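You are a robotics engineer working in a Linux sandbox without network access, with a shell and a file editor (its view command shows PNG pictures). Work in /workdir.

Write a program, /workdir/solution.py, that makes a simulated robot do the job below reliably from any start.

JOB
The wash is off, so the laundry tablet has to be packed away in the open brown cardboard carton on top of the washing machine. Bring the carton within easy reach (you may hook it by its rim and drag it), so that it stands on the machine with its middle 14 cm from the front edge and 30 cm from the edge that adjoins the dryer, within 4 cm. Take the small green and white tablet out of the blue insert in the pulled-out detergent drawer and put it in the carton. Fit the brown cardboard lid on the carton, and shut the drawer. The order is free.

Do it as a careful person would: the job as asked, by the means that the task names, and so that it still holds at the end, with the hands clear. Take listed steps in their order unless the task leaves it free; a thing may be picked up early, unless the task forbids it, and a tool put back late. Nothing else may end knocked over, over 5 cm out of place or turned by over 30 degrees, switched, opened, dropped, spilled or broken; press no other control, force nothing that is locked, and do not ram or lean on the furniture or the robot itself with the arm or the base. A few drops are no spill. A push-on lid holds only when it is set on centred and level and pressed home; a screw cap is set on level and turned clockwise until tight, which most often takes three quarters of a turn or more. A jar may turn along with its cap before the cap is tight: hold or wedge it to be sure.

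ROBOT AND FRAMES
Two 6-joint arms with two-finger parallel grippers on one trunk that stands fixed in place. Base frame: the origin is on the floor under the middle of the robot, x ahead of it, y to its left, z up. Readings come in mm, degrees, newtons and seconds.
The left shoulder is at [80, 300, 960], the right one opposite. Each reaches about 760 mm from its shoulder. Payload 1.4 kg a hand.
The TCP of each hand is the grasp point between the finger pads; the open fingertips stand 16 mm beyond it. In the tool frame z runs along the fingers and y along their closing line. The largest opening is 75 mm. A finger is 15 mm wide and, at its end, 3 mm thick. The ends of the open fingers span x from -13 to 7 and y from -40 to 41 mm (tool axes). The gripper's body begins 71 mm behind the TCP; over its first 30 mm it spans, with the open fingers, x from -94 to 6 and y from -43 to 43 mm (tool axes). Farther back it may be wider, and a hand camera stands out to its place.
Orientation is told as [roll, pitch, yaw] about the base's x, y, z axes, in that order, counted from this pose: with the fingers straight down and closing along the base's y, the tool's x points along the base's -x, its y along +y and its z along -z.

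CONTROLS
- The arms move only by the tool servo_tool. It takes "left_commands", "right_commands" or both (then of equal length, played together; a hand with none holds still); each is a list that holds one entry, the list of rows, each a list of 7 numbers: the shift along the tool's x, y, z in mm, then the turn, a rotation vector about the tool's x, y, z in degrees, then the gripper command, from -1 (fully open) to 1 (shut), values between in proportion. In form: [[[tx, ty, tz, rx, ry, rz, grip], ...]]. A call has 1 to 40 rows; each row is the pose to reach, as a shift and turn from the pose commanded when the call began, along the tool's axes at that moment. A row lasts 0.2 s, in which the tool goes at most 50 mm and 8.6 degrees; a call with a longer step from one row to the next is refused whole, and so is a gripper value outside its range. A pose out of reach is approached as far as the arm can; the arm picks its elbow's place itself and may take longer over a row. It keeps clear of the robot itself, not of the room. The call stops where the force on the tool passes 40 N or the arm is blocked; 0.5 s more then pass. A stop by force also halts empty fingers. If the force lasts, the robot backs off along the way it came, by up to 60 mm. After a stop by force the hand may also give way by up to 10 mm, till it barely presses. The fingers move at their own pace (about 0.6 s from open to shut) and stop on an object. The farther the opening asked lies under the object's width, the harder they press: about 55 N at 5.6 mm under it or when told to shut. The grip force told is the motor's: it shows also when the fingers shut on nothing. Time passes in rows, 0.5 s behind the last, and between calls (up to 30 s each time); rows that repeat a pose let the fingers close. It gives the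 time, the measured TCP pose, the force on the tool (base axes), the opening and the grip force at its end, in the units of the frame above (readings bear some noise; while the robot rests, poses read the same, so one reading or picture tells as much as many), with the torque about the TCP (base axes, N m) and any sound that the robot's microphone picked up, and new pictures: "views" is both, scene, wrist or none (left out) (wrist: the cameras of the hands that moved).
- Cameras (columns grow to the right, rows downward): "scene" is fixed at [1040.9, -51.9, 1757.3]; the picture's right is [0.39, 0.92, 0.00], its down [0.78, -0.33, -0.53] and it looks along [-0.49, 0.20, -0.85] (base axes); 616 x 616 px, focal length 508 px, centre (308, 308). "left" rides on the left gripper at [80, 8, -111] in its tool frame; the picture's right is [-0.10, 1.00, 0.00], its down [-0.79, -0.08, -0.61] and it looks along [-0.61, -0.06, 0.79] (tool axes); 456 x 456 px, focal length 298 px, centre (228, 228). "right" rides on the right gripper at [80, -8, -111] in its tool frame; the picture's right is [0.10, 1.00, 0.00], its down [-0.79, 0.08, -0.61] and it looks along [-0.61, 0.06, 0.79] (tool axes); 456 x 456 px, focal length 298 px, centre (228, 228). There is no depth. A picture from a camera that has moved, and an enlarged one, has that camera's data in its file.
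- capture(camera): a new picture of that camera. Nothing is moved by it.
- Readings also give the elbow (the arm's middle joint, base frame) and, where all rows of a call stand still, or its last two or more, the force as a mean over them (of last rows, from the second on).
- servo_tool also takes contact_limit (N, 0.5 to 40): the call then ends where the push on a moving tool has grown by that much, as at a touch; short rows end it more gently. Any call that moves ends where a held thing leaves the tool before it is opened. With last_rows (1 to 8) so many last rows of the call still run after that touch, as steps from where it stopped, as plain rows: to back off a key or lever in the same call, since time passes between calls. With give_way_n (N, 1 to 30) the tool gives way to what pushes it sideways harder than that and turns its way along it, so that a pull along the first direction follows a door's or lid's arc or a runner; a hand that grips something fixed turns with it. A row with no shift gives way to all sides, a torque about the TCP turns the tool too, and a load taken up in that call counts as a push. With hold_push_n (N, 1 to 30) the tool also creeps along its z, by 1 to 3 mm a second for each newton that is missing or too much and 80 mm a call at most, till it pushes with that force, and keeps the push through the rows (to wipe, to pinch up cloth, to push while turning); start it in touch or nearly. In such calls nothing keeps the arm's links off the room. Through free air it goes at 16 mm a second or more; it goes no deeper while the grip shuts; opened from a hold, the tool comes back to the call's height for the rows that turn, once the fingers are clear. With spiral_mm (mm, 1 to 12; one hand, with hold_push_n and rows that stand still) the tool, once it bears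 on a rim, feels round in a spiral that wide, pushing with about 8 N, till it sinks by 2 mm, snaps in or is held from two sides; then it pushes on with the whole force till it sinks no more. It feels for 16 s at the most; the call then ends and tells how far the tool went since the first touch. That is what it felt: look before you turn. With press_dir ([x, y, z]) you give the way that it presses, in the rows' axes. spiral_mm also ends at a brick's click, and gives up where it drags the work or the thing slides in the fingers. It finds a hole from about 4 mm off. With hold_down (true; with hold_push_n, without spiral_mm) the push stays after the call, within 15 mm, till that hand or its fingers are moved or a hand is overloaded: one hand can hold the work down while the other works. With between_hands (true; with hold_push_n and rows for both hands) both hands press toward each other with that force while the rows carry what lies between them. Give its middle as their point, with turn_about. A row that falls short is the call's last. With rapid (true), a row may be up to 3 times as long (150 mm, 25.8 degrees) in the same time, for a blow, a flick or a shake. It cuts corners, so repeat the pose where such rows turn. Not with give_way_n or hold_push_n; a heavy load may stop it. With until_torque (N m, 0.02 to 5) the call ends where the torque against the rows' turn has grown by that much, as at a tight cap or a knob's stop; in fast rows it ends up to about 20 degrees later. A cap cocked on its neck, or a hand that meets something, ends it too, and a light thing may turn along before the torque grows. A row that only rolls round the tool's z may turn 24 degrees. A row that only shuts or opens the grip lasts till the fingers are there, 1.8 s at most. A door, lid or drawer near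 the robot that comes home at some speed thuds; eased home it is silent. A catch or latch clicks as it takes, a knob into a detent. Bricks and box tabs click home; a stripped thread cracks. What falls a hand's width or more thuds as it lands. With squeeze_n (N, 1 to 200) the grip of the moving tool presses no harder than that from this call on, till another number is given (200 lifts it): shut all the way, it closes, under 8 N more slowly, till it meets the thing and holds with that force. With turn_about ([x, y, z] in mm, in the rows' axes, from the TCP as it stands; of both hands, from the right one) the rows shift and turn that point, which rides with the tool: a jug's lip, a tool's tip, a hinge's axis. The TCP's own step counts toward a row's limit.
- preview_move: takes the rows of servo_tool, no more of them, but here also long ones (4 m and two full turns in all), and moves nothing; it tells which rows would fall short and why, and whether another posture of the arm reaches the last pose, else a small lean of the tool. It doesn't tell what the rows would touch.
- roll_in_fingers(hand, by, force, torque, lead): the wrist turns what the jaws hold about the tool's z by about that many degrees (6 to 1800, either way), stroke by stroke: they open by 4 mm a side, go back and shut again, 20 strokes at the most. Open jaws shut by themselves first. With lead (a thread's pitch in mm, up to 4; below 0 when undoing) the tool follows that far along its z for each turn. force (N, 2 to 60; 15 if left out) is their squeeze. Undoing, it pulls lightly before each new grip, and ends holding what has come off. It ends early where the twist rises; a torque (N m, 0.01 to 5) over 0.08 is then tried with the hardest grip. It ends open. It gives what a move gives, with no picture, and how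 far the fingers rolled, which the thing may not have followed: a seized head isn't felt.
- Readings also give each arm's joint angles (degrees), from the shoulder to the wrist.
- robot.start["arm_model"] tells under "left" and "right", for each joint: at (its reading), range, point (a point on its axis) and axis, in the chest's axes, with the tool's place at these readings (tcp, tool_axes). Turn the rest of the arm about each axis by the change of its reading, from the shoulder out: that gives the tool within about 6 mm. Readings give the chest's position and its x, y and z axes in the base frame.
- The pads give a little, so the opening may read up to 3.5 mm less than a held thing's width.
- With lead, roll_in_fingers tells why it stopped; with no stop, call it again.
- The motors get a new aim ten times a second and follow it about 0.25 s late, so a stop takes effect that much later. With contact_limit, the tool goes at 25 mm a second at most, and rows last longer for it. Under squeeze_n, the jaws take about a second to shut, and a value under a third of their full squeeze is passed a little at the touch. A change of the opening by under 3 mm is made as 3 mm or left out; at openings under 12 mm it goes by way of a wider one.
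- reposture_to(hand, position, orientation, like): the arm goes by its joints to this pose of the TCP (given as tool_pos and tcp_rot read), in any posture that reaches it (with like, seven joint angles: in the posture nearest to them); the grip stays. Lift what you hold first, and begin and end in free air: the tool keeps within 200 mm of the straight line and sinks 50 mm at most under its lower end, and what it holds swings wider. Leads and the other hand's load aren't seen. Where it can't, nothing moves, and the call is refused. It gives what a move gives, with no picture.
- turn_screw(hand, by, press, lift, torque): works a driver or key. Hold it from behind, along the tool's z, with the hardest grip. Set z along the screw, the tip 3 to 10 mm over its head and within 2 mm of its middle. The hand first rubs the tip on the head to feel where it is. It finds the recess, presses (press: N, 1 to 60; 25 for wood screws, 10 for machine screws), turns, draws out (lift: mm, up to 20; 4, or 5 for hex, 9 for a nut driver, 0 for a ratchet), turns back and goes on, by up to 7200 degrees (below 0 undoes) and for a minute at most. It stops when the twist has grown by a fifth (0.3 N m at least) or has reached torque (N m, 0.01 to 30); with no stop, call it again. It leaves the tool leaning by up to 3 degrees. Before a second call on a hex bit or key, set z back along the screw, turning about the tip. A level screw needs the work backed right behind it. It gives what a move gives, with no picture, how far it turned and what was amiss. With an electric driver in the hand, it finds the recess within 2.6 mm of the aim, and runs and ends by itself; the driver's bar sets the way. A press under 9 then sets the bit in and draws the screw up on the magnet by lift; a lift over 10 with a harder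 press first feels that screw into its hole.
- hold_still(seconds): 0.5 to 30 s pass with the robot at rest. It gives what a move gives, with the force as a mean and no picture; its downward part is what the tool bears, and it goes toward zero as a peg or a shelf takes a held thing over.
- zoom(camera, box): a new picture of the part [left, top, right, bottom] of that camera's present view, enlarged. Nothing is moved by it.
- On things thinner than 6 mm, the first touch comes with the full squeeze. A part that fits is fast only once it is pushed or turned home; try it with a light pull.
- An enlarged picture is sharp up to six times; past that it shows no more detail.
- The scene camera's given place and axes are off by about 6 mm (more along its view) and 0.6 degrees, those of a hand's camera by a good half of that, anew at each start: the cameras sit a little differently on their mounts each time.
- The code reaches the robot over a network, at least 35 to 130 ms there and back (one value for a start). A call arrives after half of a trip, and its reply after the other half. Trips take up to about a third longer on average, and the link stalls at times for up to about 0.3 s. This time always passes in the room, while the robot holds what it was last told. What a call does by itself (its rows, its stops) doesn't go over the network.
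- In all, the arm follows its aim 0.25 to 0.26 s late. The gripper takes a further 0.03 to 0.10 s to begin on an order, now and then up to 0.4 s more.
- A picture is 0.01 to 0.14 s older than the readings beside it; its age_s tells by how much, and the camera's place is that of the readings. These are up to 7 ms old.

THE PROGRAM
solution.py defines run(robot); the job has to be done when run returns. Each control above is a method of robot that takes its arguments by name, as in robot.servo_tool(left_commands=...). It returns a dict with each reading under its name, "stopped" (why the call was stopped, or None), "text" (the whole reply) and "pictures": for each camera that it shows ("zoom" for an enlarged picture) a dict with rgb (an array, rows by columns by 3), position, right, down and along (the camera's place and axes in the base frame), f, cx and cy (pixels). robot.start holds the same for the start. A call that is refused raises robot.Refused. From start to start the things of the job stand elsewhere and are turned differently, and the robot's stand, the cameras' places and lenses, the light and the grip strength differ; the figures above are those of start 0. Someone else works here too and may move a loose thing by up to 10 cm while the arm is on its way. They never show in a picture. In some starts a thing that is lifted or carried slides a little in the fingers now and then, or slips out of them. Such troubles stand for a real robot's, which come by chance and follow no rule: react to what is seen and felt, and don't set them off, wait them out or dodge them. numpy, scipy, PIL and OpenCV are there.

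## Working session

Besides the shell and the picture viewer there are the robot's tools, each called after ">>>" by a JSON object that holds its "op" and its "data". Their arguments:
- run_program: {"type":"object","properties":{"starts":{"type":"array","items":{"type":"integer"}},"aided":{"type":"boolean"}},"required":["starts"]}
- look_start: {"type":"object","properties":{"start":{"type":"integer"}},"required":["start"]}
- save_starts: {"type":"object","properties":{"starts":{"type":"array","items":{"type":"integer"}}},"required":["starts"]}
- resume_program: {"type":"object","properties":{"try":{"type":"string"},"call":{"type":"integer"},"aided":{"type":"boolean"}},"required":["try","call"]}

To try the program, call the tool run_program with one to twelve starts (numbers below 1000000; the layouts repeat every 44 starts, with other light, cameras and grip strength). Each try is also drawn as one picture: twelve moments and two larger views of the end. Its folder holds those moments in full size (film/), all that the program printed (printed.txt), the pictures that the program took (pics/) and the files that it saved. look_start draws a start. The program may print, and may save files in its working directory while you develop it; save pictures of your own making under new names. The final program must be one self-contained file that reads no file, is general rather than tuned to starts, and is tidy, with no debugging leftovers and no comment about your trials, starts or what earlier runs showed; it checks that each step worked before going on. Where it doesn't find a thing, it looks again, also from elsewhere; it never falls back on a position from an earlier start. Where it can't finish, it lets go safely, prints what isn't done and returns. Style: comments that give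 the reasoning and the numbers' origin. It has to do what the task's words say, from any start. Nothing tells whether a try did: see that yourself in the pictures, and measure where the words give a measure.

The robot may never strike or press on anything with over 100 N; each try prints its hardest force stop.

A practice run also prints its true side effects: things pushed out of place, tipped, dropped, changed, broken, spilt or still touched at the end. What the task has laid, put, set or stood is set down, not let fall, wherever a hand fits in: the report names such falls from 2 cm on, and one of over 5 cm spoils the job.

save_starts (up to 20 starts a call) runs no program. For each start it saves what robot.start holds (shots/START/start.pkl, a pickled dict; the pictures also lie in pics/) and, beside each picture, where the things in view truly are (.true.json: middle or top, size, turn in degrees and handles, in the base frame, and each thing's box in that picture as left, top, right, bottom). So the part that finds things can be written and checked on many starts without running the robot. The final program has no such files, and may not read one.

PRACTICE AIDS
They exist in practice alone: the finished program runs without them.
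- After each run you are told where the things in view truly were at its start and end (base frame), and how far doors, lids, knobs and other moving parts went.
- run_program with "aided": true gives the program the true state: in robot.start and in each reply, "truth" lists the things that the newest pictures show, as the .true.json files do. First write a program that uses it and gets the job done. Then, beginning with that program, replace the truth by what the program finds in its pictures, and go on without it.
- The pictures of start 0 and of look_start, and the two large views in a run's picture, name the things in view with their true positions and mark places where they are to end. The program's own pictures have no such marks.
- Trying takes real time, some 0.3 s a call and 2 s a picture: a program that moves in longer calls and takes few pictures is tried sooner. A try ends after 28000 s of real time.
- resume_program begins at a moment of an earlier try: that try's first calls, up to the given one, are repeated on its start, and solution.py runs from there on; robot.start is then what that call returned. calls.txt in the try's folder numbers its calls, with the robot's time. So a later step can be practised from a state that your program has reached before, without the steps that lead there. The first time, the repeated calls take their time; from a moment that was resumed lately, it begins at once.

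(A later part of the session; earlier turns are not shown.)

```bash
cd /workdir; cat src/60_plan.py
```

```text
# ---------------------------------------------------------------- planning

# A plan for one hand: its cost, the arm, and the tool's poses in their order.
Plan = namedtuple("Plan", "cost arm poses")
NO_PLAN = Plan(np.inf, None, None)

WALL_GAP = 50.0                             # opening round the carton's wall: 24 mm a side
LID_GAP = 62.0                              # and round the lid's edge: 18 mm a side
LID_BITE = 19.0                             # how far the fingertips reach in under and over the lid
OVERHANG = 30.0                             # of the lid as it is laid on: the finger stays outside
NUDGE_GAP = 16.0                            # two tips, one over the other, can't both miss a skirt
STAND_OFF = 16.0                            # the fingertips may truly be this far ahead of their reading
NEAR_GOAL, GOOD_ENOUGH = 25.0, 32.0         # the rest of the 40 mm is for the errors of measuring
NEAR_STAGE = 17.0


def cheapest(arm, paths, cost):
    if not cost.size:
        return NO_PLAN
    best = np.unravel_index(np.argmin(cost), cost.shape)
    return Plan(cost[best], arm, paths[best])


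def cheapest_few(cost, most=None):
    """The places of the finite costs, the cheapest first."""
    return np.argsort(cost)[:np.isfinite(cost).sum()][:most]


def best_of(plans):
    return min(plans, key=lambda plan: plan.cost, default=NO_PLAN)


def backed(tools, back, up):
    return shift(z=up) @ tools @ shift(z=-back)


def tip_at(spots, axes, inset=0.0):
    """Tool poses that put the point inset mm behind the fingertips on the spots."""
    return moved(spots) @ axes @ shift(z=inset - TIP)


def wall_grasps():
    """Pinches of the carton's walls in its frame, the TCP 13 mm under the rim, and their costs."""
    side, along, slant, roll = combinations((0, 90, 180, 270), np.linspace(-1, 1, 9), np.arange(21, 160, 6), (0, 180))
    length, width = (np.where(side % 180, CARTON[1 - i], CARTON[i]) / 2 for i in (0, 1))
    grasps = (turn("z", side) @ shift(along * (length - 24), width - CARD / 2, CARTON[2] / 2 - 13)
              @ pointing(0, slant, roll))
    room = hand_room(grasps, hollow(np.eye(4), CARTON, CARD), WALL_GAP)
    cost = tight(room - 6, 12) + 2 * along ** 2 + np.abs(slant - 90) / 25
    return grasps[np.isfinite(cost)], cost[np.isfinite(cost)]


def lid_grasps():
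    """Pinches of the lid's edge in its frame: the grasps, the way out through that edge, and costs."""
    edge, along, slant, roll = combinations((0, 90, 180, 270), (-1, -0.7, -0.35, 0, 0.35, 0.7, 1),
                                            np.arange(-45, 46, 15), (-90, 90))
    depth, length = (np.where(edge % 180, LID[1 - i], LID[i]) / 2 for i in (0, 1))
    frame = turn("z", edge)
    grasps = frame @ shift(depth, along * (length - 14)) @ pointing(180 + slant, 0, roll) @ shift(z=LID_BITE - TIP)
    out = frame[:, :3, 0].round()
    room = hand_room(askew(0 * out, OVERHANG * out) @ grasps, hollow(np.eye(4), CARTON, CARD), WIDEST)
    cost = (tight(room - 5, 6) + tight(hand_room(grasps, [(np.eye(4), LID)], LID[2], FINGERS) - 12, 10)
            + (slant / 20) ** 2 + 4 * along ** 2)
    good = np.isfinite(cost)
    return grasps[good], out[good], cost[good]


def lid_fittings(out):
    """The four ways (..., 4, stages, 4, 4) to lay on the lid held toward out, in the carton's frame.

    It leans to one side by more than the skirt's height and comes down 14 mm beyond that wall.
    It is drawn 8 mm past the touch, which pulls the carton square, and levelled while the pull
    goes on, so that the other skirt passes its wall.  The far skirt lies on the rim throughout.
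    """
    lean, beyond, lift = np.array([(25, 14, 50), (25, 14, 7), (25, -8, 7), (0, -22, 1)]).T[..., None]
    out = out[..., None, None, :] * np.array([1, 1, -1, -1])[:, None, None]
    side = np.cross([0, 0, 1], out) * np.array([1, -1, 1, -1])[:, None, None]
    lids = askew(10 * out + lean * side, OVERHANG * out + beyond * side)
    return shift(z=lift[:, 0]) @ lids @ turn("z", np.array([[0], [0], [180], [180]]))


class Planner:
    """Searches hand poses and places for the things.  It moves nothing."""

    def __init__(self, scene, arms):
        self.scene, self.arms = scene, list(arms.values())
        self.wall_grasps, self.lid_grasps = wall_grasps(), lid_grasps()

    def on_machine(self, x, y, height, yaw):
        """Upright poses at places in the machine's frame; the yaw counts in the base frame."""
        x, y = np.broadcast_arrays(x, y)
        return standing(*placed(self.scene.machine, np.stack([x, y, 0 * x + height], -1)).T, yaw)

    def rest(self, arm):
        """Folded poses clear of the work, those first that hide the least of it from the camera."""
        scene = self.scene
        swing, shoulder, elbow = combinations(np.arange(-100, 101, 20.0), (-50, -30, -10), (105, 130))
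        joints = np.stack([swing, shoulder, elbow, 0 * swing + 70, 0 * swing, 0 * swing], -1)
        x, y, z = combinations(np.linspace(LEFT - 40, RIGHT - 40, 9), np.linspace(-40, BACK - 20, 9), (TOP - 40, RIM))
        work = placed(scene.machine, np.stack([x, y, z], -1))
        centres, radii = arm_balls(arm.hand, joints, WIDEST)
        apart = (norm(centres[:, :, None] - work) - radii[:, None]).min((1, 2))
        cost = (200 * scene.hidden(centres, radii, work) + np.abs(swing) / 25 + tight(apart, 200)
                + tight(arm.clearance(joints, scene.blocks(arm), WIDEST) - 25, 30))
        return arm_frames(arm.hand, joints[cheapest_few(cost)])[3]

    # -- sliding and dragging

    def slide(self, way):
        """A shut fingertip on the lid, which is to go a way: its poses from pressing to lifting."""
        scene = self.scene
        x, y = combinations(np.linspace(-1, 1, 5) * (LID[0] / 2 - 22), np.linspace(-1, 1, 5) * (LID[1] / 2 - 20))
        borne = np.array([scene.footing(way[[0, len(way) // 2, -1]], LID, load).min() for load in zip(x, y)])
        spots, cost = np.stack([x, y, 0 * x + LID[2] / 2], -1), np.hypot(x, y) / 12 + tight(borne - 15, 25)
        if scene.covered and len(way) > 1:
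            # Friction alone hardly moves the shut carton, so the tip had best hang over its trailing edge.
            back = (inverse(way[-1]) @ way[0])[:3, 3] * [1, 1, 0]
            rays = placed(turn("z", np.arange(-30, 31, 10)), [back / norm(back)])[:, 0]
            reach = np.abs(rays / (LID / 2 + 13))
            square = np.abs(back / norm(back))[np.argmax(reach, -1)]
            spots = np.vstack([spots, rays / reach.max(-1)[:, None] + [0, 0, LID[2] / 2 - 5]])
            cost = np.append(cost + 100, np.abs(np.arange(-30, 31, 10)) / 4 + tight(square - 0.6, 0.4))
        spot, aside, dip, roll = combinations(cheapest_few(cost), (-25, 0, 25), (78, 65, 52, 40, 31, 24), (0, 90, -90))
        spots = np.swapaxes(placed(way, spots[spot]), 0, 1)
        cost = cost[spot] + ((78 - dip) / 14) ** 2 + np.abs(aside) / 25 + np.abs(roll) / 45
        plans = []
        for arm in self.arms:
            axes = pointing(bearing(arm.hand, spots[:, len(way) // 2]) + aside, dip, roll)
            touch = tip_at(spots, axes[:, None])
            paths = np.concatenate([shift(z=30) @ touch[:, :1], touch, shift(z=30) @ touch[:, -1:]], 1)
            above = hand_room(touch[:, 0], [(way[0], LID)], 0, FINGER_ENDS)
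            blocks = scene.blocks(arm, lid=False, carton=not scene.covered)
            plans.append(cheapest(arm, paths, cost + tight(above - 3, 10)
                                  + arm.rate(paths[:, ::2], blocks, 0, 12, skip=FINGER_ENDS)))
        return best_of(plans)

    def drag(self, way):
        """A pinch of the carton's wall that takes it a way: its poses from above it to above it."""
        grasps, cost = self.wall_grasps
        held = way @ grasps[:, None]
        paths = np.concatenate([backed(held[:, :1], 55, 12), held, backed(held[:, -1:], 55, 12)], 1)
        return best_of(cheapest(arm, paths, cost + arm.rate(paths[:, ::2], self.scene.blocks(arm, carton=False),
                                                            WALL_GAP, 12)) for arm in self.arms)

    # -- the tablet

    def peek(self, point):
        """A pose from which a hand's camera looks down on a point, as steeply as the arm allows."""
        plans = []
        for arm in self.arms:
            back, aside, height, dip, roll = combinations(np.arange(0, 201, 40), (-60, 0, 60), (170, 230, 290),
                                                          np.arange(30, 121, 15), (0, 60, -60, 100, -100))
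            frame = moved(point) @ turn("z", bearing(arm.hand, point))
            tools = frame @ shift(-back, aside, height) @ pointing(0, dip, roll) @ moved(-HAND_CAMERA[:3, 3])
            sight = placed(inverse(tools @ HAND_CAMERA), [point])[:, 0]
            off_axis = np.degrees(np.arccos(sight[:, 2] / norm(sight)))
            # The fingers fill the lower part of the picture.
            cost = 40 * np.hypot(back, aside) / height + tight(27 - off_axis, 12) + height / 100 + 20 * (sight[:, 1] > 0)
            tools, cost = tools[np.isfinite(cost), None], cost[np.isfinite(cost)]
            plans.append(cheapest(arm, tools, cost + arm.rate(tools, self.scene.blocks(arm), WIDEST, 25)))
        return best_of(plans)

    def pick_tablet(self, arm, tablet):
        """Above the tablet and round it, the tips 2 mm over the floor; with the width taken and the play."""
        scene = self.scene
        way, skew, dip, lean = combinations((0, 90, 180, 270), (-24, -12, 0, 12, 24), np.arange(40, 115, 6), (-12, 0, 12))
        grasps = tablet @ pointing(way + skew, dip) @ turn("x", lean) @ shift(z=7 - TIP)
        paths = np.stack([backed(grasps, 30, 35), backed(grasps, 12, 14), grasps], 1)
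        cost = (skew / 12) ** 2 + (lean / 6) ** 2 + ((dip - 90) / 20) ** 2
        floor = tablet[2, 3] - TABLET[2] / 2
        # The floor that the tablet lies on is meant to be neared, so the blocks end below it.
        blocks = [(pose @ shift(z=-12) if abs(pose[2, 3] + size[2] / 2 - floor) < 4 else pose, size)
                  for pose, size in scene.blocks(arm)]
        options = []
        for across, play in itertools.product((0, 1), (26, 20, 15)):
            chosen = way % 180 == 90 * (1 - across)
            rating = arm.rate(paths[chosen], blocks, TABLET[across] + play, 2) + (26 - play) ** 2 / 20
            options.append((cheapest(arm, paths[chosen], cost[chosen] + rating), TABLET[across], play))
        return min(options, key=lambda option: option[0].cost)

    def put_tablet(self, arm, carton, gap, margin=0.0):
        """From above the rim down to the carton's floor.  Far out the hand has to come in flatter."""
        walls = hollow(carton, CARTON, CARD)[:4]
        x, y, aside, dip, roll = combinations(np.linspace(-60, 60, 7), np.linspace(-26, 26, 5), np.linspace(-30, 30, 5),
                                              (46, 52, 58, 65, 74, 84), np.linspace(-90, 90, 9))
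        spots = placed(carton, np.stack([x, y, 0 * x + CARD + 18 - CARTON[2] / 2], -1))
        frames = moved(spots) @ turn("z", bearing(arm.hand, spots) + aside)
        ends = frames @ pointing(0, dip, roll) @ shift(z=7 - TIP)
        cost = arm.rate(ends[:, None], [], gap, 0, margin) + np.hypot(x, y) / 30 + np.abs(roll) / 45
        able = np.isfinite(cost)
        cost[able] += tight(hand_room(ends[able], walls, gap) - 8 - margin, 15)
        i, back, flatter = combinations(cheapest_few(cost, 40), (0, 25, 50), (0, 12, 24, 36))
        up = np.linspace(1, 0, 5)[:, None]
        paths = np.swapaxes(frames[i] @ shift(-back * up, 0, 114 * up) @ pointing(0, dip[i] - flatter * up, roll[i])
                            @ shift(z=7 - TIP), 0, 1)
        cost = (cost[i] / 2 + flatter / 14 + tight(hand_room(paths, walls, gap).min(-1) - 8 - margin, 15)
                + arm.rate(paths, self.scene.blocks(arm, carton=False), gap, 10, margin, FINGER_ENDS))
        return cheapest(arm, paths, cost)

    def relay_tablet(self, pick, gap, other):
        """From above down to a free place on the machine's top where the other hand can take it."""
        scene, arm = self.scene, pick.arm
        x, y, yaw = combinations(np.arange(LEFT + 45, RIGHT - 40, 25), np.arange(SHOULDER + 45, 400, 25), np.arange(0, 360, 20))
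        places = self.on_machine(x, y, TOP + TABLET[2] / 2, yaw)
        things = [(scene.carton, CARTON), (scene.lid, LID)] + [scene.soap] * (scene.soap is not None)
        cost = (tight(distance_to(things, places[:, :3, 3]) - 45, 40)
                + tight(640 - norm(places[:, :2, 3] - arm_base(other.hand)[:2]), 250))
        places, cost = places[np.isfinite(cost)], cost[np.isfinite(cost)]
        paths = shift(z=np.array([55, 25, 3])) @ (places @ inverse(scene.tablet) @ pick.poses[-1])[:, None]
        cost += arm.rate(paths, scene.blocks(arm), gap, 10, skip=FINGERS)
        for i in cheapest_few(cost, 30):
            if self.pick_tablet(other, places[i])[0].cost < 25:
                return paths[i]
        return None

    def packing_way(self, pickers, relay=None):
        """A way for the carton to a place near its goal where the tablet can be set down in it."""
        scene = self.scene
        stage = scene.local(scene.stage)
        x, y, twist = combinations(stage[0] + np.arange(-224, 161, 32), stage[1] + np.arange(-64, 241, 32),
                                   (0, -30, 30, -60, 60))
        places = self.on_machine(x, y, TOP + CARTON[2] / 2, yaw_of(scene.carton) + twist)
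        reach = np.min([norm(places[:, :2, 3] - arm_base(arm.hand)[:2]) for arm, _ in pickers], 0)
        cost = (np.minimum(scene.off_stage(places), 60) / 6 + scene.off_stage(places) / 60 + np.abs(twist) / 15
                + norm(places[:, :2, 3] - scene.carton[:2, 3]) / 60 + tight(640 - reach, 90)
                + tight(scene.footing(places, CARTON) - 40, 20)
                + tight(footprint_gap(places, CARTON, scene.lid, LID) - 15, 15))
        if relay is not None:
            cost += tight(footprint_gap(places, CARTON, relay[-1], 0 * TABLET) - 55, 20)
        for i in cheapest_few(cost, 200):
            way = scene.way(scene.carton, places[i], CARTON, (scene.lid, LID))
            if (way is not None and any(self.put_tablet(arm, places[i], gap, 4).cost < 25 for arm, gap in pickers)
                    and np.isfinite(self.drag(way[:6]).cost)):
                return way
        return None

    def clearing_way(self):
        """A way for the lid to the machine's front left, where it leaves the carton room."""
        scene = self.scene
        x, y = combinations(np.arange(-60, 41, 20.0), np.arange(170, 300, 20.0))
        places = self.on_machine(x, y, TOP + LID[2] / 2, yaw_of(scene.lid))
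        cost = x / 4 + y / 8 + tight(scene.footing(places, LID) - 35, 20)
        for i in cheapest_few(cost):
            if norm(places[i, :2, 3] - scene.lid[:2, 3]) < 30:
                break
            way = scene.way(scene.lid, places[i], LID, (scene.carton, CARTON))
            if way is not None and np.isfinite(self.slide(way[:6]).cost):
                return way
        return None

    # -- the drawer

    def push_drawer(self):
        """A shut fingertip on the panel, beside or over the handle: before it, on it, and home."""
        scene = self.scene
        spot, aside, dip, roll = combinations(range(3), np.arange(-70, 71, 10), np.arange(0, 71, 10), np.arange(-90, 91, 30))
        x, z = np.array([(-64, 790), (0, 801), (64, 790)])[spot].T
        axes = pointing(90 + aside, dip, roll)
        home = scene.machine @ tip_at(np.stack([x, 0 * x + PANEL_FACE + DRAWER_TRAVEL, z], -1), axes)
        back = np.array([scene.drawer_out + 30, scene.drawer_out, scene.drawer_out / 2, 0])
        paths = moved(-back[:, None] * scene.machine[:3, 1]) @ home[:, None]
        # A push across the fingers bends the soft wrist, so they should point along the runners.
        cost = 40 * (1 - axes[:, 1, 2]) + np.abs(x) / 40 + np.abs(roll) / 90
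        cost += tight(hand_room(home, scene.drawer_blocks(0)[1:], 0) - 3, 8)
        cost += tight(hand_room(home, scene.blocks(self.arms[0], drawer=False)[:1], 0, FINGER_ENDS) - 6, 15)
        paths, cost = paths[np.isfinite(cost)], cost[np.isfinite(cost)]
        return best_of(cheapest(arm, paths, cost + arm.rate(paths, scene.blocks(arm, drawer=False), 0, 6, skip=FINGER_ENDS))
                       for arm in self.arms)

    # -- the lid

    def lid_picks(self, arm, lids, margin):
        """For each place of the lid and each grasp: the poses before it, on it and lifted, and a cost."""
        grasps, _, cost = self.lid_grasps
        dips = np.array([3.0, 12.0])
        tools = shift(z=3) @ lids[:, None, None] @ grasps[:, None] @ turn("x", np.outer(grasps[:, 2, 1], dips))
        paths = np.stack([tools @ shift(z=-45), tools, shift(z=45) @ tools], -3)
        rating = np.full(tools.shape[:3], np.inf)
        over = self.scene.inset((tools @ shift(z=TIP))[..., :3, 3]) < -8
        rating[over] = arm.rate(paths[over], self.scene.blocks(arm, lid=False, carton=False), LID_GAP, 3 + margin, margin)
        rating += dips / 4
        best = np.argmin(rating, -1)
        return np.take_along_axis(paths, best[..., None, None, None, None], 2)[:, :, 0], rating.min(-1) + cost

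    def nudge(self, carton, lid, out, length):
        """Fingertips that push the lid's skirt on one side in by a length: clear of it, close, and done."""
        along, aside, dip, roll = combinations((-0.25, 0, 0.25), np.arange(-105, 106, 15), (4, 12, 22, 34, 48, 62), (-90, 90))
        cost = 60 * along ** 2 + (aside / 25) ** 2 + (dip / 18) ** 2
        # A lid that is turned on the carton is pushed toward the end that stands out.
        along = np.clip(along - 0.15 * wrapped(yaw_of(lid) - yaw_of(carton), 180), -0.7, 0.7)
        inward = -carton[:3, :3] @ out
        lid = lid @ turn("z", 180 * (lid[:3, 0] @ carton[:3, 0] < 0))
        spots = placed(lid, (out + along[:, None] * np.cross([0, 0, 1], out)) * LID / 2)
        axes = pointing(np.degrees(np.arctan2(inward[1], inward[0])) + aside, dip, roll)
        # Fingers that come from the side or from above touch with their flanks.
        touch = tip_at(spots - np.outer(10 * (1 - axes[:, :3, 2] @ inward), inward), axes)
        paths = moved(np.outer((-2 * STAND_OFF, -STAND_OFF, length), inward)) @ touch[:, None]
        cost += tight(hand_room(touch, [(lid, LID), (carton, CARTON)], NUDGE_GAP, FINGER_ENDS) - 5, 10)
        paths, cost = paths[np.isfinite(cost)], cost[np.isfinite(cost)]
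        return best_of(cheapest(arm, paths, cost + arm.rate(paths, self.scene.blocks(arm, carton=False, lid=False),
                                                            NUDGE_GAP, 14)) for arm in self.arms)

    def seating_way(self, sides):
        """A way for the lid, still askew and taking the carton along, to where a low side can be reached."""
        scene = self.scene
        x, y = combinations(np.arange(-20, 280, 30.0), np.arange(160, 470, 30.0))
        places = self.on_machine(x, y, TOP + CARTON[2] / 2, yaw_of(scene.carton))
        on_carton, steps = inverse(scene.carton) @ scene.lid, (inverse(scene.carton) @ places)[:, :3, 3]
        # Moved toward a low side, the lid would slide off.
        cost = (norm(steps) / 20 + tight(scene.footing(places, CARTON) - 45, 20)
                + tight(0.3 * norm(steps) - (steps @ np.transpose(sides)).max(-1), 1))
        for i in cheapest_few(cost):
            cost[i] += min(self.nudge(places[i], places[i] @ on_carton, side, 20).cost for side in sides)
        ways = (scene.way(scene.carton, places[i], CARTON, None) for i in cheapest_few(cost))
        return next((way @ on_carton for way in ways if way is not None), None)

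    def lay_lid(self, arm, grasp, carton):
        """The lid's poses while it is laid on, so that it can be pushed home; None if there are none."""
        grasps, outs, _ = self.lid_grasps
        best, least = None, np.inf
        for lids in carton @ lid_fittings(outs[grasp]):
            cost = arm.rate((lids @ grasps[grasp])[None], self.scene.blocks(arm, carton=False, lid=False), LID[2], 6)[0]
            if cost < least:
                # The lid overhangs toward out, and at first also toward the side that it leans to.
                first, last = (inverse(carton) @ lids[[0, -1]])[:, :3, 3] * [1, 1, 0]
                side = ((first - last) / norm(first - last)).round()
                out = np.cross([0, 0, 1], side) * np.sign(np.cross([0, 0, 1], side) @ last)
                after = carton @ moved(-18 * side - 8 * out)
                home, spare = (self.nudge(after, after @ askew(SKIRT * way, OVERHANG * way), way, OVERHANG).cost
                               for way in (out, side))
                cost += home + min(spare / 2, 8) + self.scene.off_goal(after) / 4
            if cost < least:
                best, least = lids, cost
        return best

    def lid_plans(self):
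        """Where lid and carton should stand for one grasp to take the lid up and put it on.

        Yields the pick and the two places, the cheapest first; a place is None where the thing
        can stay.  Places yet to be reached get wider margins, since they are reached only roughly.
        """
        scene = self.scene
        grasps, outs, _ = self.lid_grasps
        x, y = np.hstack([combinations(np.arange(-50, 151, 20.0), np.arange(124, 185, 10.0)),
                          combinations(np.arange(-77, -20, 10.0), np.arange(190, 460, 30.0))])
        lids = self.on_machine(x, y, TOP + LID[2] / 2, yaw_of(scene.lid))
        lids = np.concatenate([[scene.lid], lids[scene.footing(lids, LID) >= 23]])
        lid_cost = 20 + norm(lids[:, :2, 3] - scene.lid[:2, 3]) / 60 + tight(scene.footing(lids, LID) - 21, 20)
        lid_cost[0] = tight(scene.footing(scene.lid, LID) - 4, 1)
        # Failing all places at the stage, the lid is put on elsewhere and the shut carton moved.
        stage = scene.stage
        ring = [(0, 0), *itertools.product((10, 28, 56), range(0, 360, 60))]
        spot, twist = combinations(range(len(ring)), np.arange(-90, 90, 15.0))
        radius, way = np.array(ring)[spot].T
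        spots = placed(moved(stage) @ turn("z", yaw_of(scene.machine) + way) @ shift(radius), [[0, 0, CARTON[2] / 2]])[:, 0]
        cartons = np.concatenate([[scene.carton], standing(*spots.T, yaw_of(scene.carton) + twist)])
        off = scene.off_stage(cartons)
        carton_cost = (np.append(0, 20 + np.abs(twist) / 8) + off / 4 + 45 * (off > NEAR_STAGE)
                       + np.maximum(scene.beyond_goal(cartons), 0) + tight(scene.footing(cartons, CARTON) - 40, 10))
        apart = footprint_gap(lids[:, None], LID, cartons, CARTON) - 12
        apart[0, 0] += 8
        base = lid_cost[:, None] + carton_cost + tight(apart, 10)

        options = []
        for arm in self.arms:
            picks, pick_cost = (np.concatenate(parts) for parts in
                                zip(self.lid_picks(arm, lids[:1], 0), self.lid_picks(arm, lids[1:], 4)))
            useful = cheapest_few(pick_cost.min(0), 70)
            if not len(useful):
                continue
            paths = cartons[:, None, None, None] @ lid_fittings(outs[useful])[:, :, (0, 1, 3)] @ grasps[useful, None, None]
            slack = np.append(0, np.full(len(cartons) - 1, 6))[:, None, None]
            fit_cost = arm.rate(paths, scene.blocks(arm)[:1], LID[2], 8, slack).min(-1)
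            total = pick_cost[:, None, useful] + fit_cost
            for i, j in np.argwhere(np.isfinite(base + total.min(-1))):
                g = useful[np.argmin(total[i, j])]
                options.append((Plan(base[i, j] + total[i, j].min(), arm, picks[i, g]), g, i, j))
        for pick, g, i, j in sorted(options, key=lambda option: option[0].cost):
            yield pick, g, lids[i] if i else None, cartons[j] if j else None
```

```bash
cd /workdir; cat src/50_scene.py
```

```text
# ---------------------------------------------------------------- what stands where

FLAT_SPREAD = (8, 8, 1.5, 0.3, 0.3, 4)      # how far off a thing on the machine's top may be
SLID_SPREAD = (12, 12, 1.5, 0.3, 0.3, 7)    # one that has just been slid
FREE_SPREAD = (9, 9, 9, 4, 4, 4)            # one on the carton
HELD_SPREAD = (8, 8, 8, 6, 6, 4)            # and one in the hand, about its grasp
SURE = 0.75                                 # share of the edges in sight that a true fit has


def levelled(pose, size):
    return standing(*pose[:2, 3], TOP + size[2] / 2, yaw_of(pose))


def displacement(a, b):
    """How far a box's corner has gone at the most between two poses."""
    return norm(placed(a, corners(LID)) - placed(b, corners(LID))).max()


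class Scene:
    """Finds the things and keeps their poses in the base frame."""

    def __init__(self, link, arms):
        self.link, self.arms = link, arms
        self.camera_error, self.white, self.overview = np.zeros(6), None, None
        self.machine = self.carton = self.lid = self.soap = self.tablet = None
        self.drawer_out, self.packed = DRAWER_TRAVEL, False

    # -- pictures

    def view(self, picture):
        view = View(picture, self.camera_error, self.white)
        for arm in self.arms.values():
            view.hide_balls(*arm.balls())
        return view

    def wide_view(self):
        self.picture = self.link.call("capture", camera="scene")["pictures"]["scene"]
        self.overview = self.view(self.picture)
        return self.overview

    def close_view(self, point, radius):
        """An enlarged picture of what lies within a radius of a point."""
        whole = self.overview
        size = whole.cover.shape[0]
        side = int(np.clip(2 * radius * whole.focal / whole.depth(point), size / 6, size))
        left, top = (int(np.clip(c - side / 2, 0, size - side)) for c in whole.pixels(point))
        reply = self.link.call("zoom", camera="scene", box=[left, top, left + side, top + side])
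        return self.view(reply["pictures"]["zoom"])

    def hand_view(self, arm):
        return View(self.link.call("capture", camera=arm.hand)["pictures"][arm.hand])

    def hidden(self, centres, radii, points):
        """The share of the points that balls (..., n, 3) hide from the scene camera."""
        rays = points - self.overview.eye
        lengths = norm(rays)
        centres = centres - self.overview.eye
        along = centres @ np.swapaxes(rays / lengths[..., None], -1, -2)
        covers = (norm(centres)[..., None] ** 2 - along ** 2 < (radii[:, None] + 6) ** 2)
        return (covers & (along < lengths[..., None, :])).any(-2).mean(-1)

    # -- finding

    def find_box(self, view, size, beside=(), hiding=()):
        """A box that stands on the machine beside others, and maybe behind some; or None."""
        others = [*beside, *hiding]
        for strict in (1.0, 0.6, 0.35):
            fits = [fit_box(view, pose, size, FLAT_SPREAD, others)
                    for pose in search_box(view, self.machine, size, others, strict)]
            fits = [fit for fit in fits if all(footprint_gap(fit[0], size, *box) > -12 for box in beside)]
            pose, support, _ = max(fits, key=lambda fit: fit[1] * fit[2] ** 0.3, default=(None, 0, 0))
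            if support >= SURE:
                return pose
        return None

    def locate(self):
        """Finds the machine and trues the camera; tells whether that worked."""
        self.camera_error = np.zeros(6)
        view = self.wide_view()
        machine = find_machine(view)
        if machine is None:
            return False
        self.machine = machine
        x, y = combinations(np.linspace(LEFT + 20, RIGHT - 20, 30), np.linspace(FRONT + 40, BACK - 20, 30))
        spots = view.pixels(placed(machine, np.stack([x, y, 0 * x + TOP], -1)))
        colours = np.stack([sample(np.float32(self.picture["rgb"][..., i]), spots) for i in range(3)], -1)
        self.white = np.median(colours[sample(view.bright, spots) > 0.8], 0)
        view, boxes = self.view(self.picture), []
        for size in (CARTON, LID):
            pose = self.find_box(view, size, boxes)
            if pose is not None:
                spot = view.on_level(view.pixels(pose[:3, 3]), TOP + size[2] / 2)
                boxes.append((standing(*spot, yaw_of(pose)), size))
        self.camera_error, self.machine = calibrate(view, machine, boxes)
        self.overview = self.view(self.picture)
        return True

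    def sight_things(self, view):
        """Finds carton, lid and soap anywhere on the machine; what isn't found is None."""
        self.carton = self.find_box(view, CARTON)
        self.lid = self.find_box(view, LID, [] if self.carton is None else [(self.carton, CARTON)])
        self.soap = None
        for patch in blobs(cv2.GaussianBlur(view.lime, (0, 0), 1.5) > 0.09):
            spots = view.on_level(patch, TOP + 0.7 * SOAP[2])
            (x, y), (length, width), yaw = cv2.minAreaRect(np.float32(spots[:, :2]))
            if 1200 < length * width < 12000 and self.inset(np.array([x, y, TOP])) > -100:
                self.soap = standing(x, y, TOP + SOAP[2] / 2, yaw), np.array([length, width, SOAP[2]])
                break

    def survey(self):
        """Finds the things in the whole picture and measures them in enlarged ones."""
        known = self.carton, self.lid
        self.sight_things(self.wide_view())
        if self.measure_apart():
            return
        self.carton, self.lid = known
        guesses = search_box(self.overview, self.machine, CARTON, strict=0.6)[:2]
        if not self.measure_covered(guesses + [pose for pose in known[:1] if pose is not None]):
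            raise Unseen("the carton and the lid aren't both to be seen")

    def measure_apart(self):
        """Measures carton and lid where each stands on the machine; tells whether they do."""
        if self.carton is None or self.lid is None:
            return False
        carton = self.measure(self.carton, CARTON, FLAT_SPREAD, [(self.lid, LID)])
        lid = self.measure(self.lid, LID, FLAT_SPREAD, [(self.carton, CARTON)])
        if lid is None:                     # it may have tipped over an edge
            lid = self.measure(self.lid, LID, FREE_SPREAD, [(self.carton, CARTON)])
        if carton is None or lid is None:
            return False
        self.carton, self.lid = levelled(carton, CARTON), levelled(lid, LID)
        return True

    def measure_covered(self, guesses):
        """Measures a lid on the carton, seated or askew, and the carton by what shows below it."""
        if not guesses:
            return False
        view = self.close_view(guesses[0][:3, 3] + [0, 0, 20], 195)
        lid = self.fit_on_top(view, guesses)
        if lid is None:
            return False
        carton, support, _ = max((fit_box(view, guess, CARTON, FLAT_SPREAD, [(lid, LID)])
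                                  for guess in [*guesses, levelled(lid, CARTON)]), key=lambda fit: fit[1])
        if support >= SURE - 0.15:
            self.carton, self.lid = levelled(carton, CARTON), lid
        return support >= SURE - 0.15

    def fit_on_top(self, view, cartons):
        """The lid's pose, tried from all the ways it may lie on a carton that stands about there."""
        ways = np.stack(combinations((0, -1, 1), (0, -1, 1), (0,)), -1)
        starts = [*askew(SKIRT * ways, 17 * ways), *askew(SKIRT * ways[1:], 40 * ways[1:]), shift(z=SKIRT) @ SEAT]
        fits = [fit_box(view, carton @ start, LID, FREE_SPREAD, behind=[(carton, CARTON)])
                for carton in cartons for start in starts]
        x, y = combinations(*(np.linspace(-0.42, 0.42, 12) * side for side in LID[:2]))
        for lid, support, _ in sorted(fits, key=lambda fit: -fit[1]):
            # An open carton has nearly the outline of a shut one, but a dark inside.
            spots = placed(lid, np.stack([x, y, 0 * x + LID[2] / 2], -1))
            face = sample(view.bright, view.pixels(spots[view.shows(spots)]))
            if support >= SURE and len(face) and np.percentile(face, 10) > 0.7 * np.percentile(face, 90):
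                return lid
        return None

    @property
    def covered(self):
        return self.lid is not None and self.lid[2, 3] > RIM - 2 * LID[2]

    def low_sides(self):
        """The carton's sides toward which the lid slopes; a skirt on the rim makes 7 degrees or more."""
        normal = (inverse(self.carton) @ self.lid)[:3, 2]
        return [np.sign(normal[i]) * np.eye(3)[i] for i in (0, 1) if abs(normal[i]) > np.sin(np.radians(3.3))]

    @property
    def seated(self):
        return self.covered and not self.low_sides() and self.lid[2, 3] < (self.carton @ SEAT)[2, 3] + SKIRT / 2

    def measure(self, guess, size, spread, others=(), behind=()):
        """A box's pose from an enlarged picture: None if it isn't there, the guess if it is hidden."""
        pose, support, share = fit_box(self.close_view(guess[:3, 3], 165), guess, size, spread, others, behind)
        if share < 0.15:
            return guess
        return pose if support >= SURE - 0.05 else None

    def measure_held(self, tool, held, others=(), behind=()):
        """The lid in a hand that holds it about so.  Its skirt's foot and top edge are easily mixed
        up, so the fit starts from several heights and is run again with the edges that then show."""
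        guess, pivot = tool @ held, inverse(held)[:3, 3]
        view, fits = self.close_view(guess[:3, 3], 165), []
        for start in shift(z=np.array([0, -12, 12])) @ guess:
            seen = fit_box(view, start, LID, HELD_SPREAD, others, behind, pivot=pivot)[0]
            pose, support, _ = fit_box(view, start, LID, HELD_SPREAD, others, behind, seen, pivot)
            # Of fits that are borne out alike, the one that the fingers agree with is taken.
            fits.append((support - norm(placed(pose, [pivot])[0] - tool[:3, 3]) / 300, support, pose))
        _, support, pose = max(fits, key=lambda fit: fit[0])
        if support < SURE - 0.05:
            raise Setback("the lid isn't to be seen in the hand")
        return pose

    def carton_stands_still(self, others=None, within=12):
        """Someone else works here, so a thing is looked at again just before it is touched."""
        now = self.measure(self.carton, CARTON, FLAT_SPREAD, others or [(self.lid, LID)])
        return now is not None and displacement(now, self.carton) < within

    def find_carton(self, lid=None):
        """Finds the carton anew while a hand is at work, maybe with the lid in it."""
        lid = [(self.lid if lid is None else lid, LID)]
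        found = self.find_box(self.wide_view(), CARTON, hiding=lid)
        found = None if found is None else self.measure(found, CARTON, FLAT_SPREAD, lid)
        if found is None:
            raise Unseen("the carton isn't to be seen any more")
        self.carton = levelled(found, CARTON)

    def lid_stands_still(self):
        carton = [(self.carton, CARTON)]
        now = self.measure(self.lid, LID, FLAT_SPREAD, *(((), carton) if self.covered else (carton, ())))
        return now is not None and displacement(now, self.lid) < 12

    def follow_lid(self, step):
        """Measures the lid after a finger has slid by that step on it; tells whether it was found."""
        if self.covered:
            return self.measure_covered([moved(share * step) @ self.carton for share in (0.7, 1, 0.3)])
        self.lid = moved(0.95 * step) @ self.lid
        now = self.measure(self.lid, LID, SLID_SPREAD, [(self.carton, CARTON)])
        if now is not None:
            self.lid = levelled(now, LID)
        return now is not None

    def sight_tablet(self, view):
        """The tablet's pose by its green top, on whichever surface the line of sight meets."""
        green = cv2.GaussianBlur(view.green / (view.bright + 0.15), (0, 0), 1.5)
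        surfaces = ((TOP + LID[2], self.on_lid), (TOP, self.on_top), (INSERT_FLOOR, self.in_drawer))
        for patch in blobs(green > 0.17):
            for floor, holds in surfaces:
                spots = view.on_level(patch, floor + TABLET[2] - 2)
                (x, y), sides, yaw = cv2.minAreaRect(np.float32(spots[:, :2]))
                if holds(np.array([x, y, floor])) and 10 < min(sides) and 25 < max(sides) < 70:
                    return standing(x, y, floor + TABLET[2] / 2, yaw + 90 * (sides[1] > sides[0]))
        return None

    def find_tablet(self):
        """Looks all over the machine, then closely; a tablet out of sight stays where it was seen."""
        seen = self.sight_tablet(self.overview)
        if seen is not None or not self.packed:
            closer = self.sight_tablet(self.close_view(self.insert if seen is None else seen[:3, 3], 100))
            seen = seen if closer is None else closer
        self.note_tablet(seen)

    def check_drawer(self):
        """A drawer whose blue insert still shows isn't shut."""
        y = np.arange(-INSERT_HALF, FRONT, 5.0)
        spots = placed(self.machine, np.stack([0 * y, y, 0 * y + INSERT_RIM], -1))
        blue = sample(cv2.GaussianBlur(self.overview.blue, (0, 0), 1.5), self.overview.pixels(spots)) > 0.09
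        if blue.sum() > 2:
            self.drawer_out = max(self.drawer_out, DRAWER_TRAVEL - INSERT_HALF - y[blue].min())

    def note_tablet(self, seen):
        if seen is not None:
            self.tablet = seen
            self.packed = (np.abs((inverse(self.carton) @ seen)[:3, 3]) < CARTON / 2).all()

    # -- places

    @property
    def insert(self):
        return self.machine[:3, 3] + [0, 0, INSERT_FLOOR]

    def local(self, points):
        return placed(inverse(self.machine), np.reshape(points, (-1, 3))).reshape(np.shape(points))

    def inset(self, points):
        """How far points lie within the machine's flat top, seen from above."""
        x, y = np.moveaxis(self.local(points)[..., :2], -1, 0)
        return np.min([x - LEFT, RIGHT - x, y - SHOULDER, BACK - y], 0)

    def on_top(self, point):
        return self.inset(point) > 0

    def on_lid(self, point):
        return self.lid is not None and distance_to([(self.lid, LID)], point[None])[0] < 3

    def in_drawer(self, point):
        x, y, _ = self.local(point)
        return abs(x) < PANEL_HALF and PANEL_FACE < y < FRONT

    def footing(self, poses, size, load=(0.0, 0.0)):
        """How far an upright box may be out of place before a load on it tips it off the top.

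        The load must lie within the part of the outline that the top bears.  That part shrinks at
        a stroke when a side slips over an edge, so it is tried on smaller tops too.
        """
        run = np.linspace(-0.5, 0.5, 25)
        ring = np.array([p for t in run for p in ((t, -0.5, 0), (t, 0.5, 0), (-0.5, t, 0), (0.5, t, 0))]) * size
        ways = np.radians(np.arange(0, 360, 7.5))
        reach = np.float32((ring[:, :2] - load) @ np.array([np.cos(ways), np.sin(ways)]))
        inset = self.inset(placed(poses, ring))[..., None]
        return np.min([less + np.maximum(np.where(inset > less, reach, -100).max(-2).min(-1), 0)
                       for less in (0, 8, 16, 24)], 0)

    def way(self, start, end, size, other):
        """Poses that take a box over the top past another and the small things, straight or in a bow."""
        loose = self.tablet is not None and not self.packed and self.tablet[2, 3] < TOP + TABLET[2]
        tablet = (self.tablet, TABLET) if loose and self.on_top(self.tablet[:3, 3]) else None
        run = np.linspace(0, 1, 11)
        step = end[:3, 3] - start[:3, 3]
        aside = np.cross([0, 0, 1], step) / max(norm(step), 1)
        yaws = yaw_of(start) + run * wrapped(yaw_of(end) - yaw_of(start))
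        for bow in (0, 35, -35, 70, -70, 120, -120):
            spots = start[:3, 3] + np.outer(run, step) + np.outer(4 * bow * run * (1 - run), aside)
            poses = standing(*spots.T, yaws)
            margins = [WALL - 10 - self.local(placed(poses, corners(size)))[..., 1].max(-1)]
            margins += [footprint_gap(poses, size, *box) - spare
                        for box, spare in ((other, 10), (self.soap, 18), (tablet, 35)) if box is not None]
            if all((margin >= min(0, margin[0] - 2)).all() for margin in margins):
                footing = self.footing(poses, size)
                if footing.min() >= min(30, footing[0] - 2, footing[-1] - 2):
                    return poses
        return None

    def off_goal(self, poses):
        return norm(self.local(poses[..., :3, 3])[..., :2] - GOAL)

    @property
    def stage(self):
        """Where the open carton is to stand.  Fitting the lid pushes it on by about 14 mm, and a
        shut carton is far easier pushed than pulled, so this is short of the goal."""
        goal = placed(self.machine, [[*GOAL, TOP]])[0]
        toward = min((arm_base(hand) - goal for hand in HANDS), key=norm) * [1, 1, 0]
        return goal + 14 * toward / norm(toward)

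    def off_stage(self, poses):
        return norm(poses[..., :2, 3] - self.stage[:2])

    def beyond_goal(self, poses):
        """How far a thing would have to be pulled toward the robot."""
        goal = placed(self.machine, [[*GOAL, TOP]])[0]
        return (poses[..., :3, 3] - goal) @ (goal - self.stage) / norm(goal - self.stage)

    def drawer_blocks(self, out):
        """The drawer's panel first, then its handle, tray and insert."""
        frame = self.machine @ shift(y=DRAWER_TRAVEL - out)
        parts = [block((-PANEL_HALF, PANEL_FACE, 740), (PANEL_HALF, PANEL_FACE + 13, PANEL_TOP), frame),
                 block((-43, PANEL_FACE - 32, 768), (43, PANEL_FACE, 782), frame)]
        if out > 10:
            insert = frame @ shift(z=INSERT_RIM - 25)
            parts += [block((-80, PANEL_FACE, 720), (80, FRONT, INSERT_FLOOR - 2), frame),
                      *hollow(insert, np.array([2 * INSERT_HALF, 2 * INSERT_HALF, 50]), 3)[:4]]
        return parts

    def blocks(self, arm, carton=True, lid=True, drawer=True):
        """All that an arm has to keep clear of."""
        other = next(a for a in self.arms.values() if a is not arm)
        centres, radii = other.balls()
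        base = arm_base(arm.hand)
        found = [block((LEFT, FRONT, 0), (RIGHT, BACK, TOP), self.machine),
                 block((RIGHT, FRONT - 25, 0), (RIGHT + 620, BACK, TOP), self.machine),     # dryer
                 block((100, FRONT - 30, 0), (RIGHT, FRONT, 803), self.machine),            # dial, keys, door
                 block((-2000, WALL, 0), (2000, WALL + 500, 2500), self.machine),
                 block(*BEAM), block((-75, -30, 850), (-15, 30, 2000)),
                 block(base - [35, 35, 100], base + [35, 35, 20]),
                 block((centres - radii[:, None]).min(0), (centres + radii[:, None]).max(0))]
        if self.soap is not None:
            found.append(self.soap)
        if drawer:
            found += self.drawer_blocks(self.drawer_out)
        if carton and self.carton is not None:
            found += hollow(self.carton, CARTON, CARD)
        if lid and self.lid is not None:
            found.append((self.lid, LID))
        return found
```

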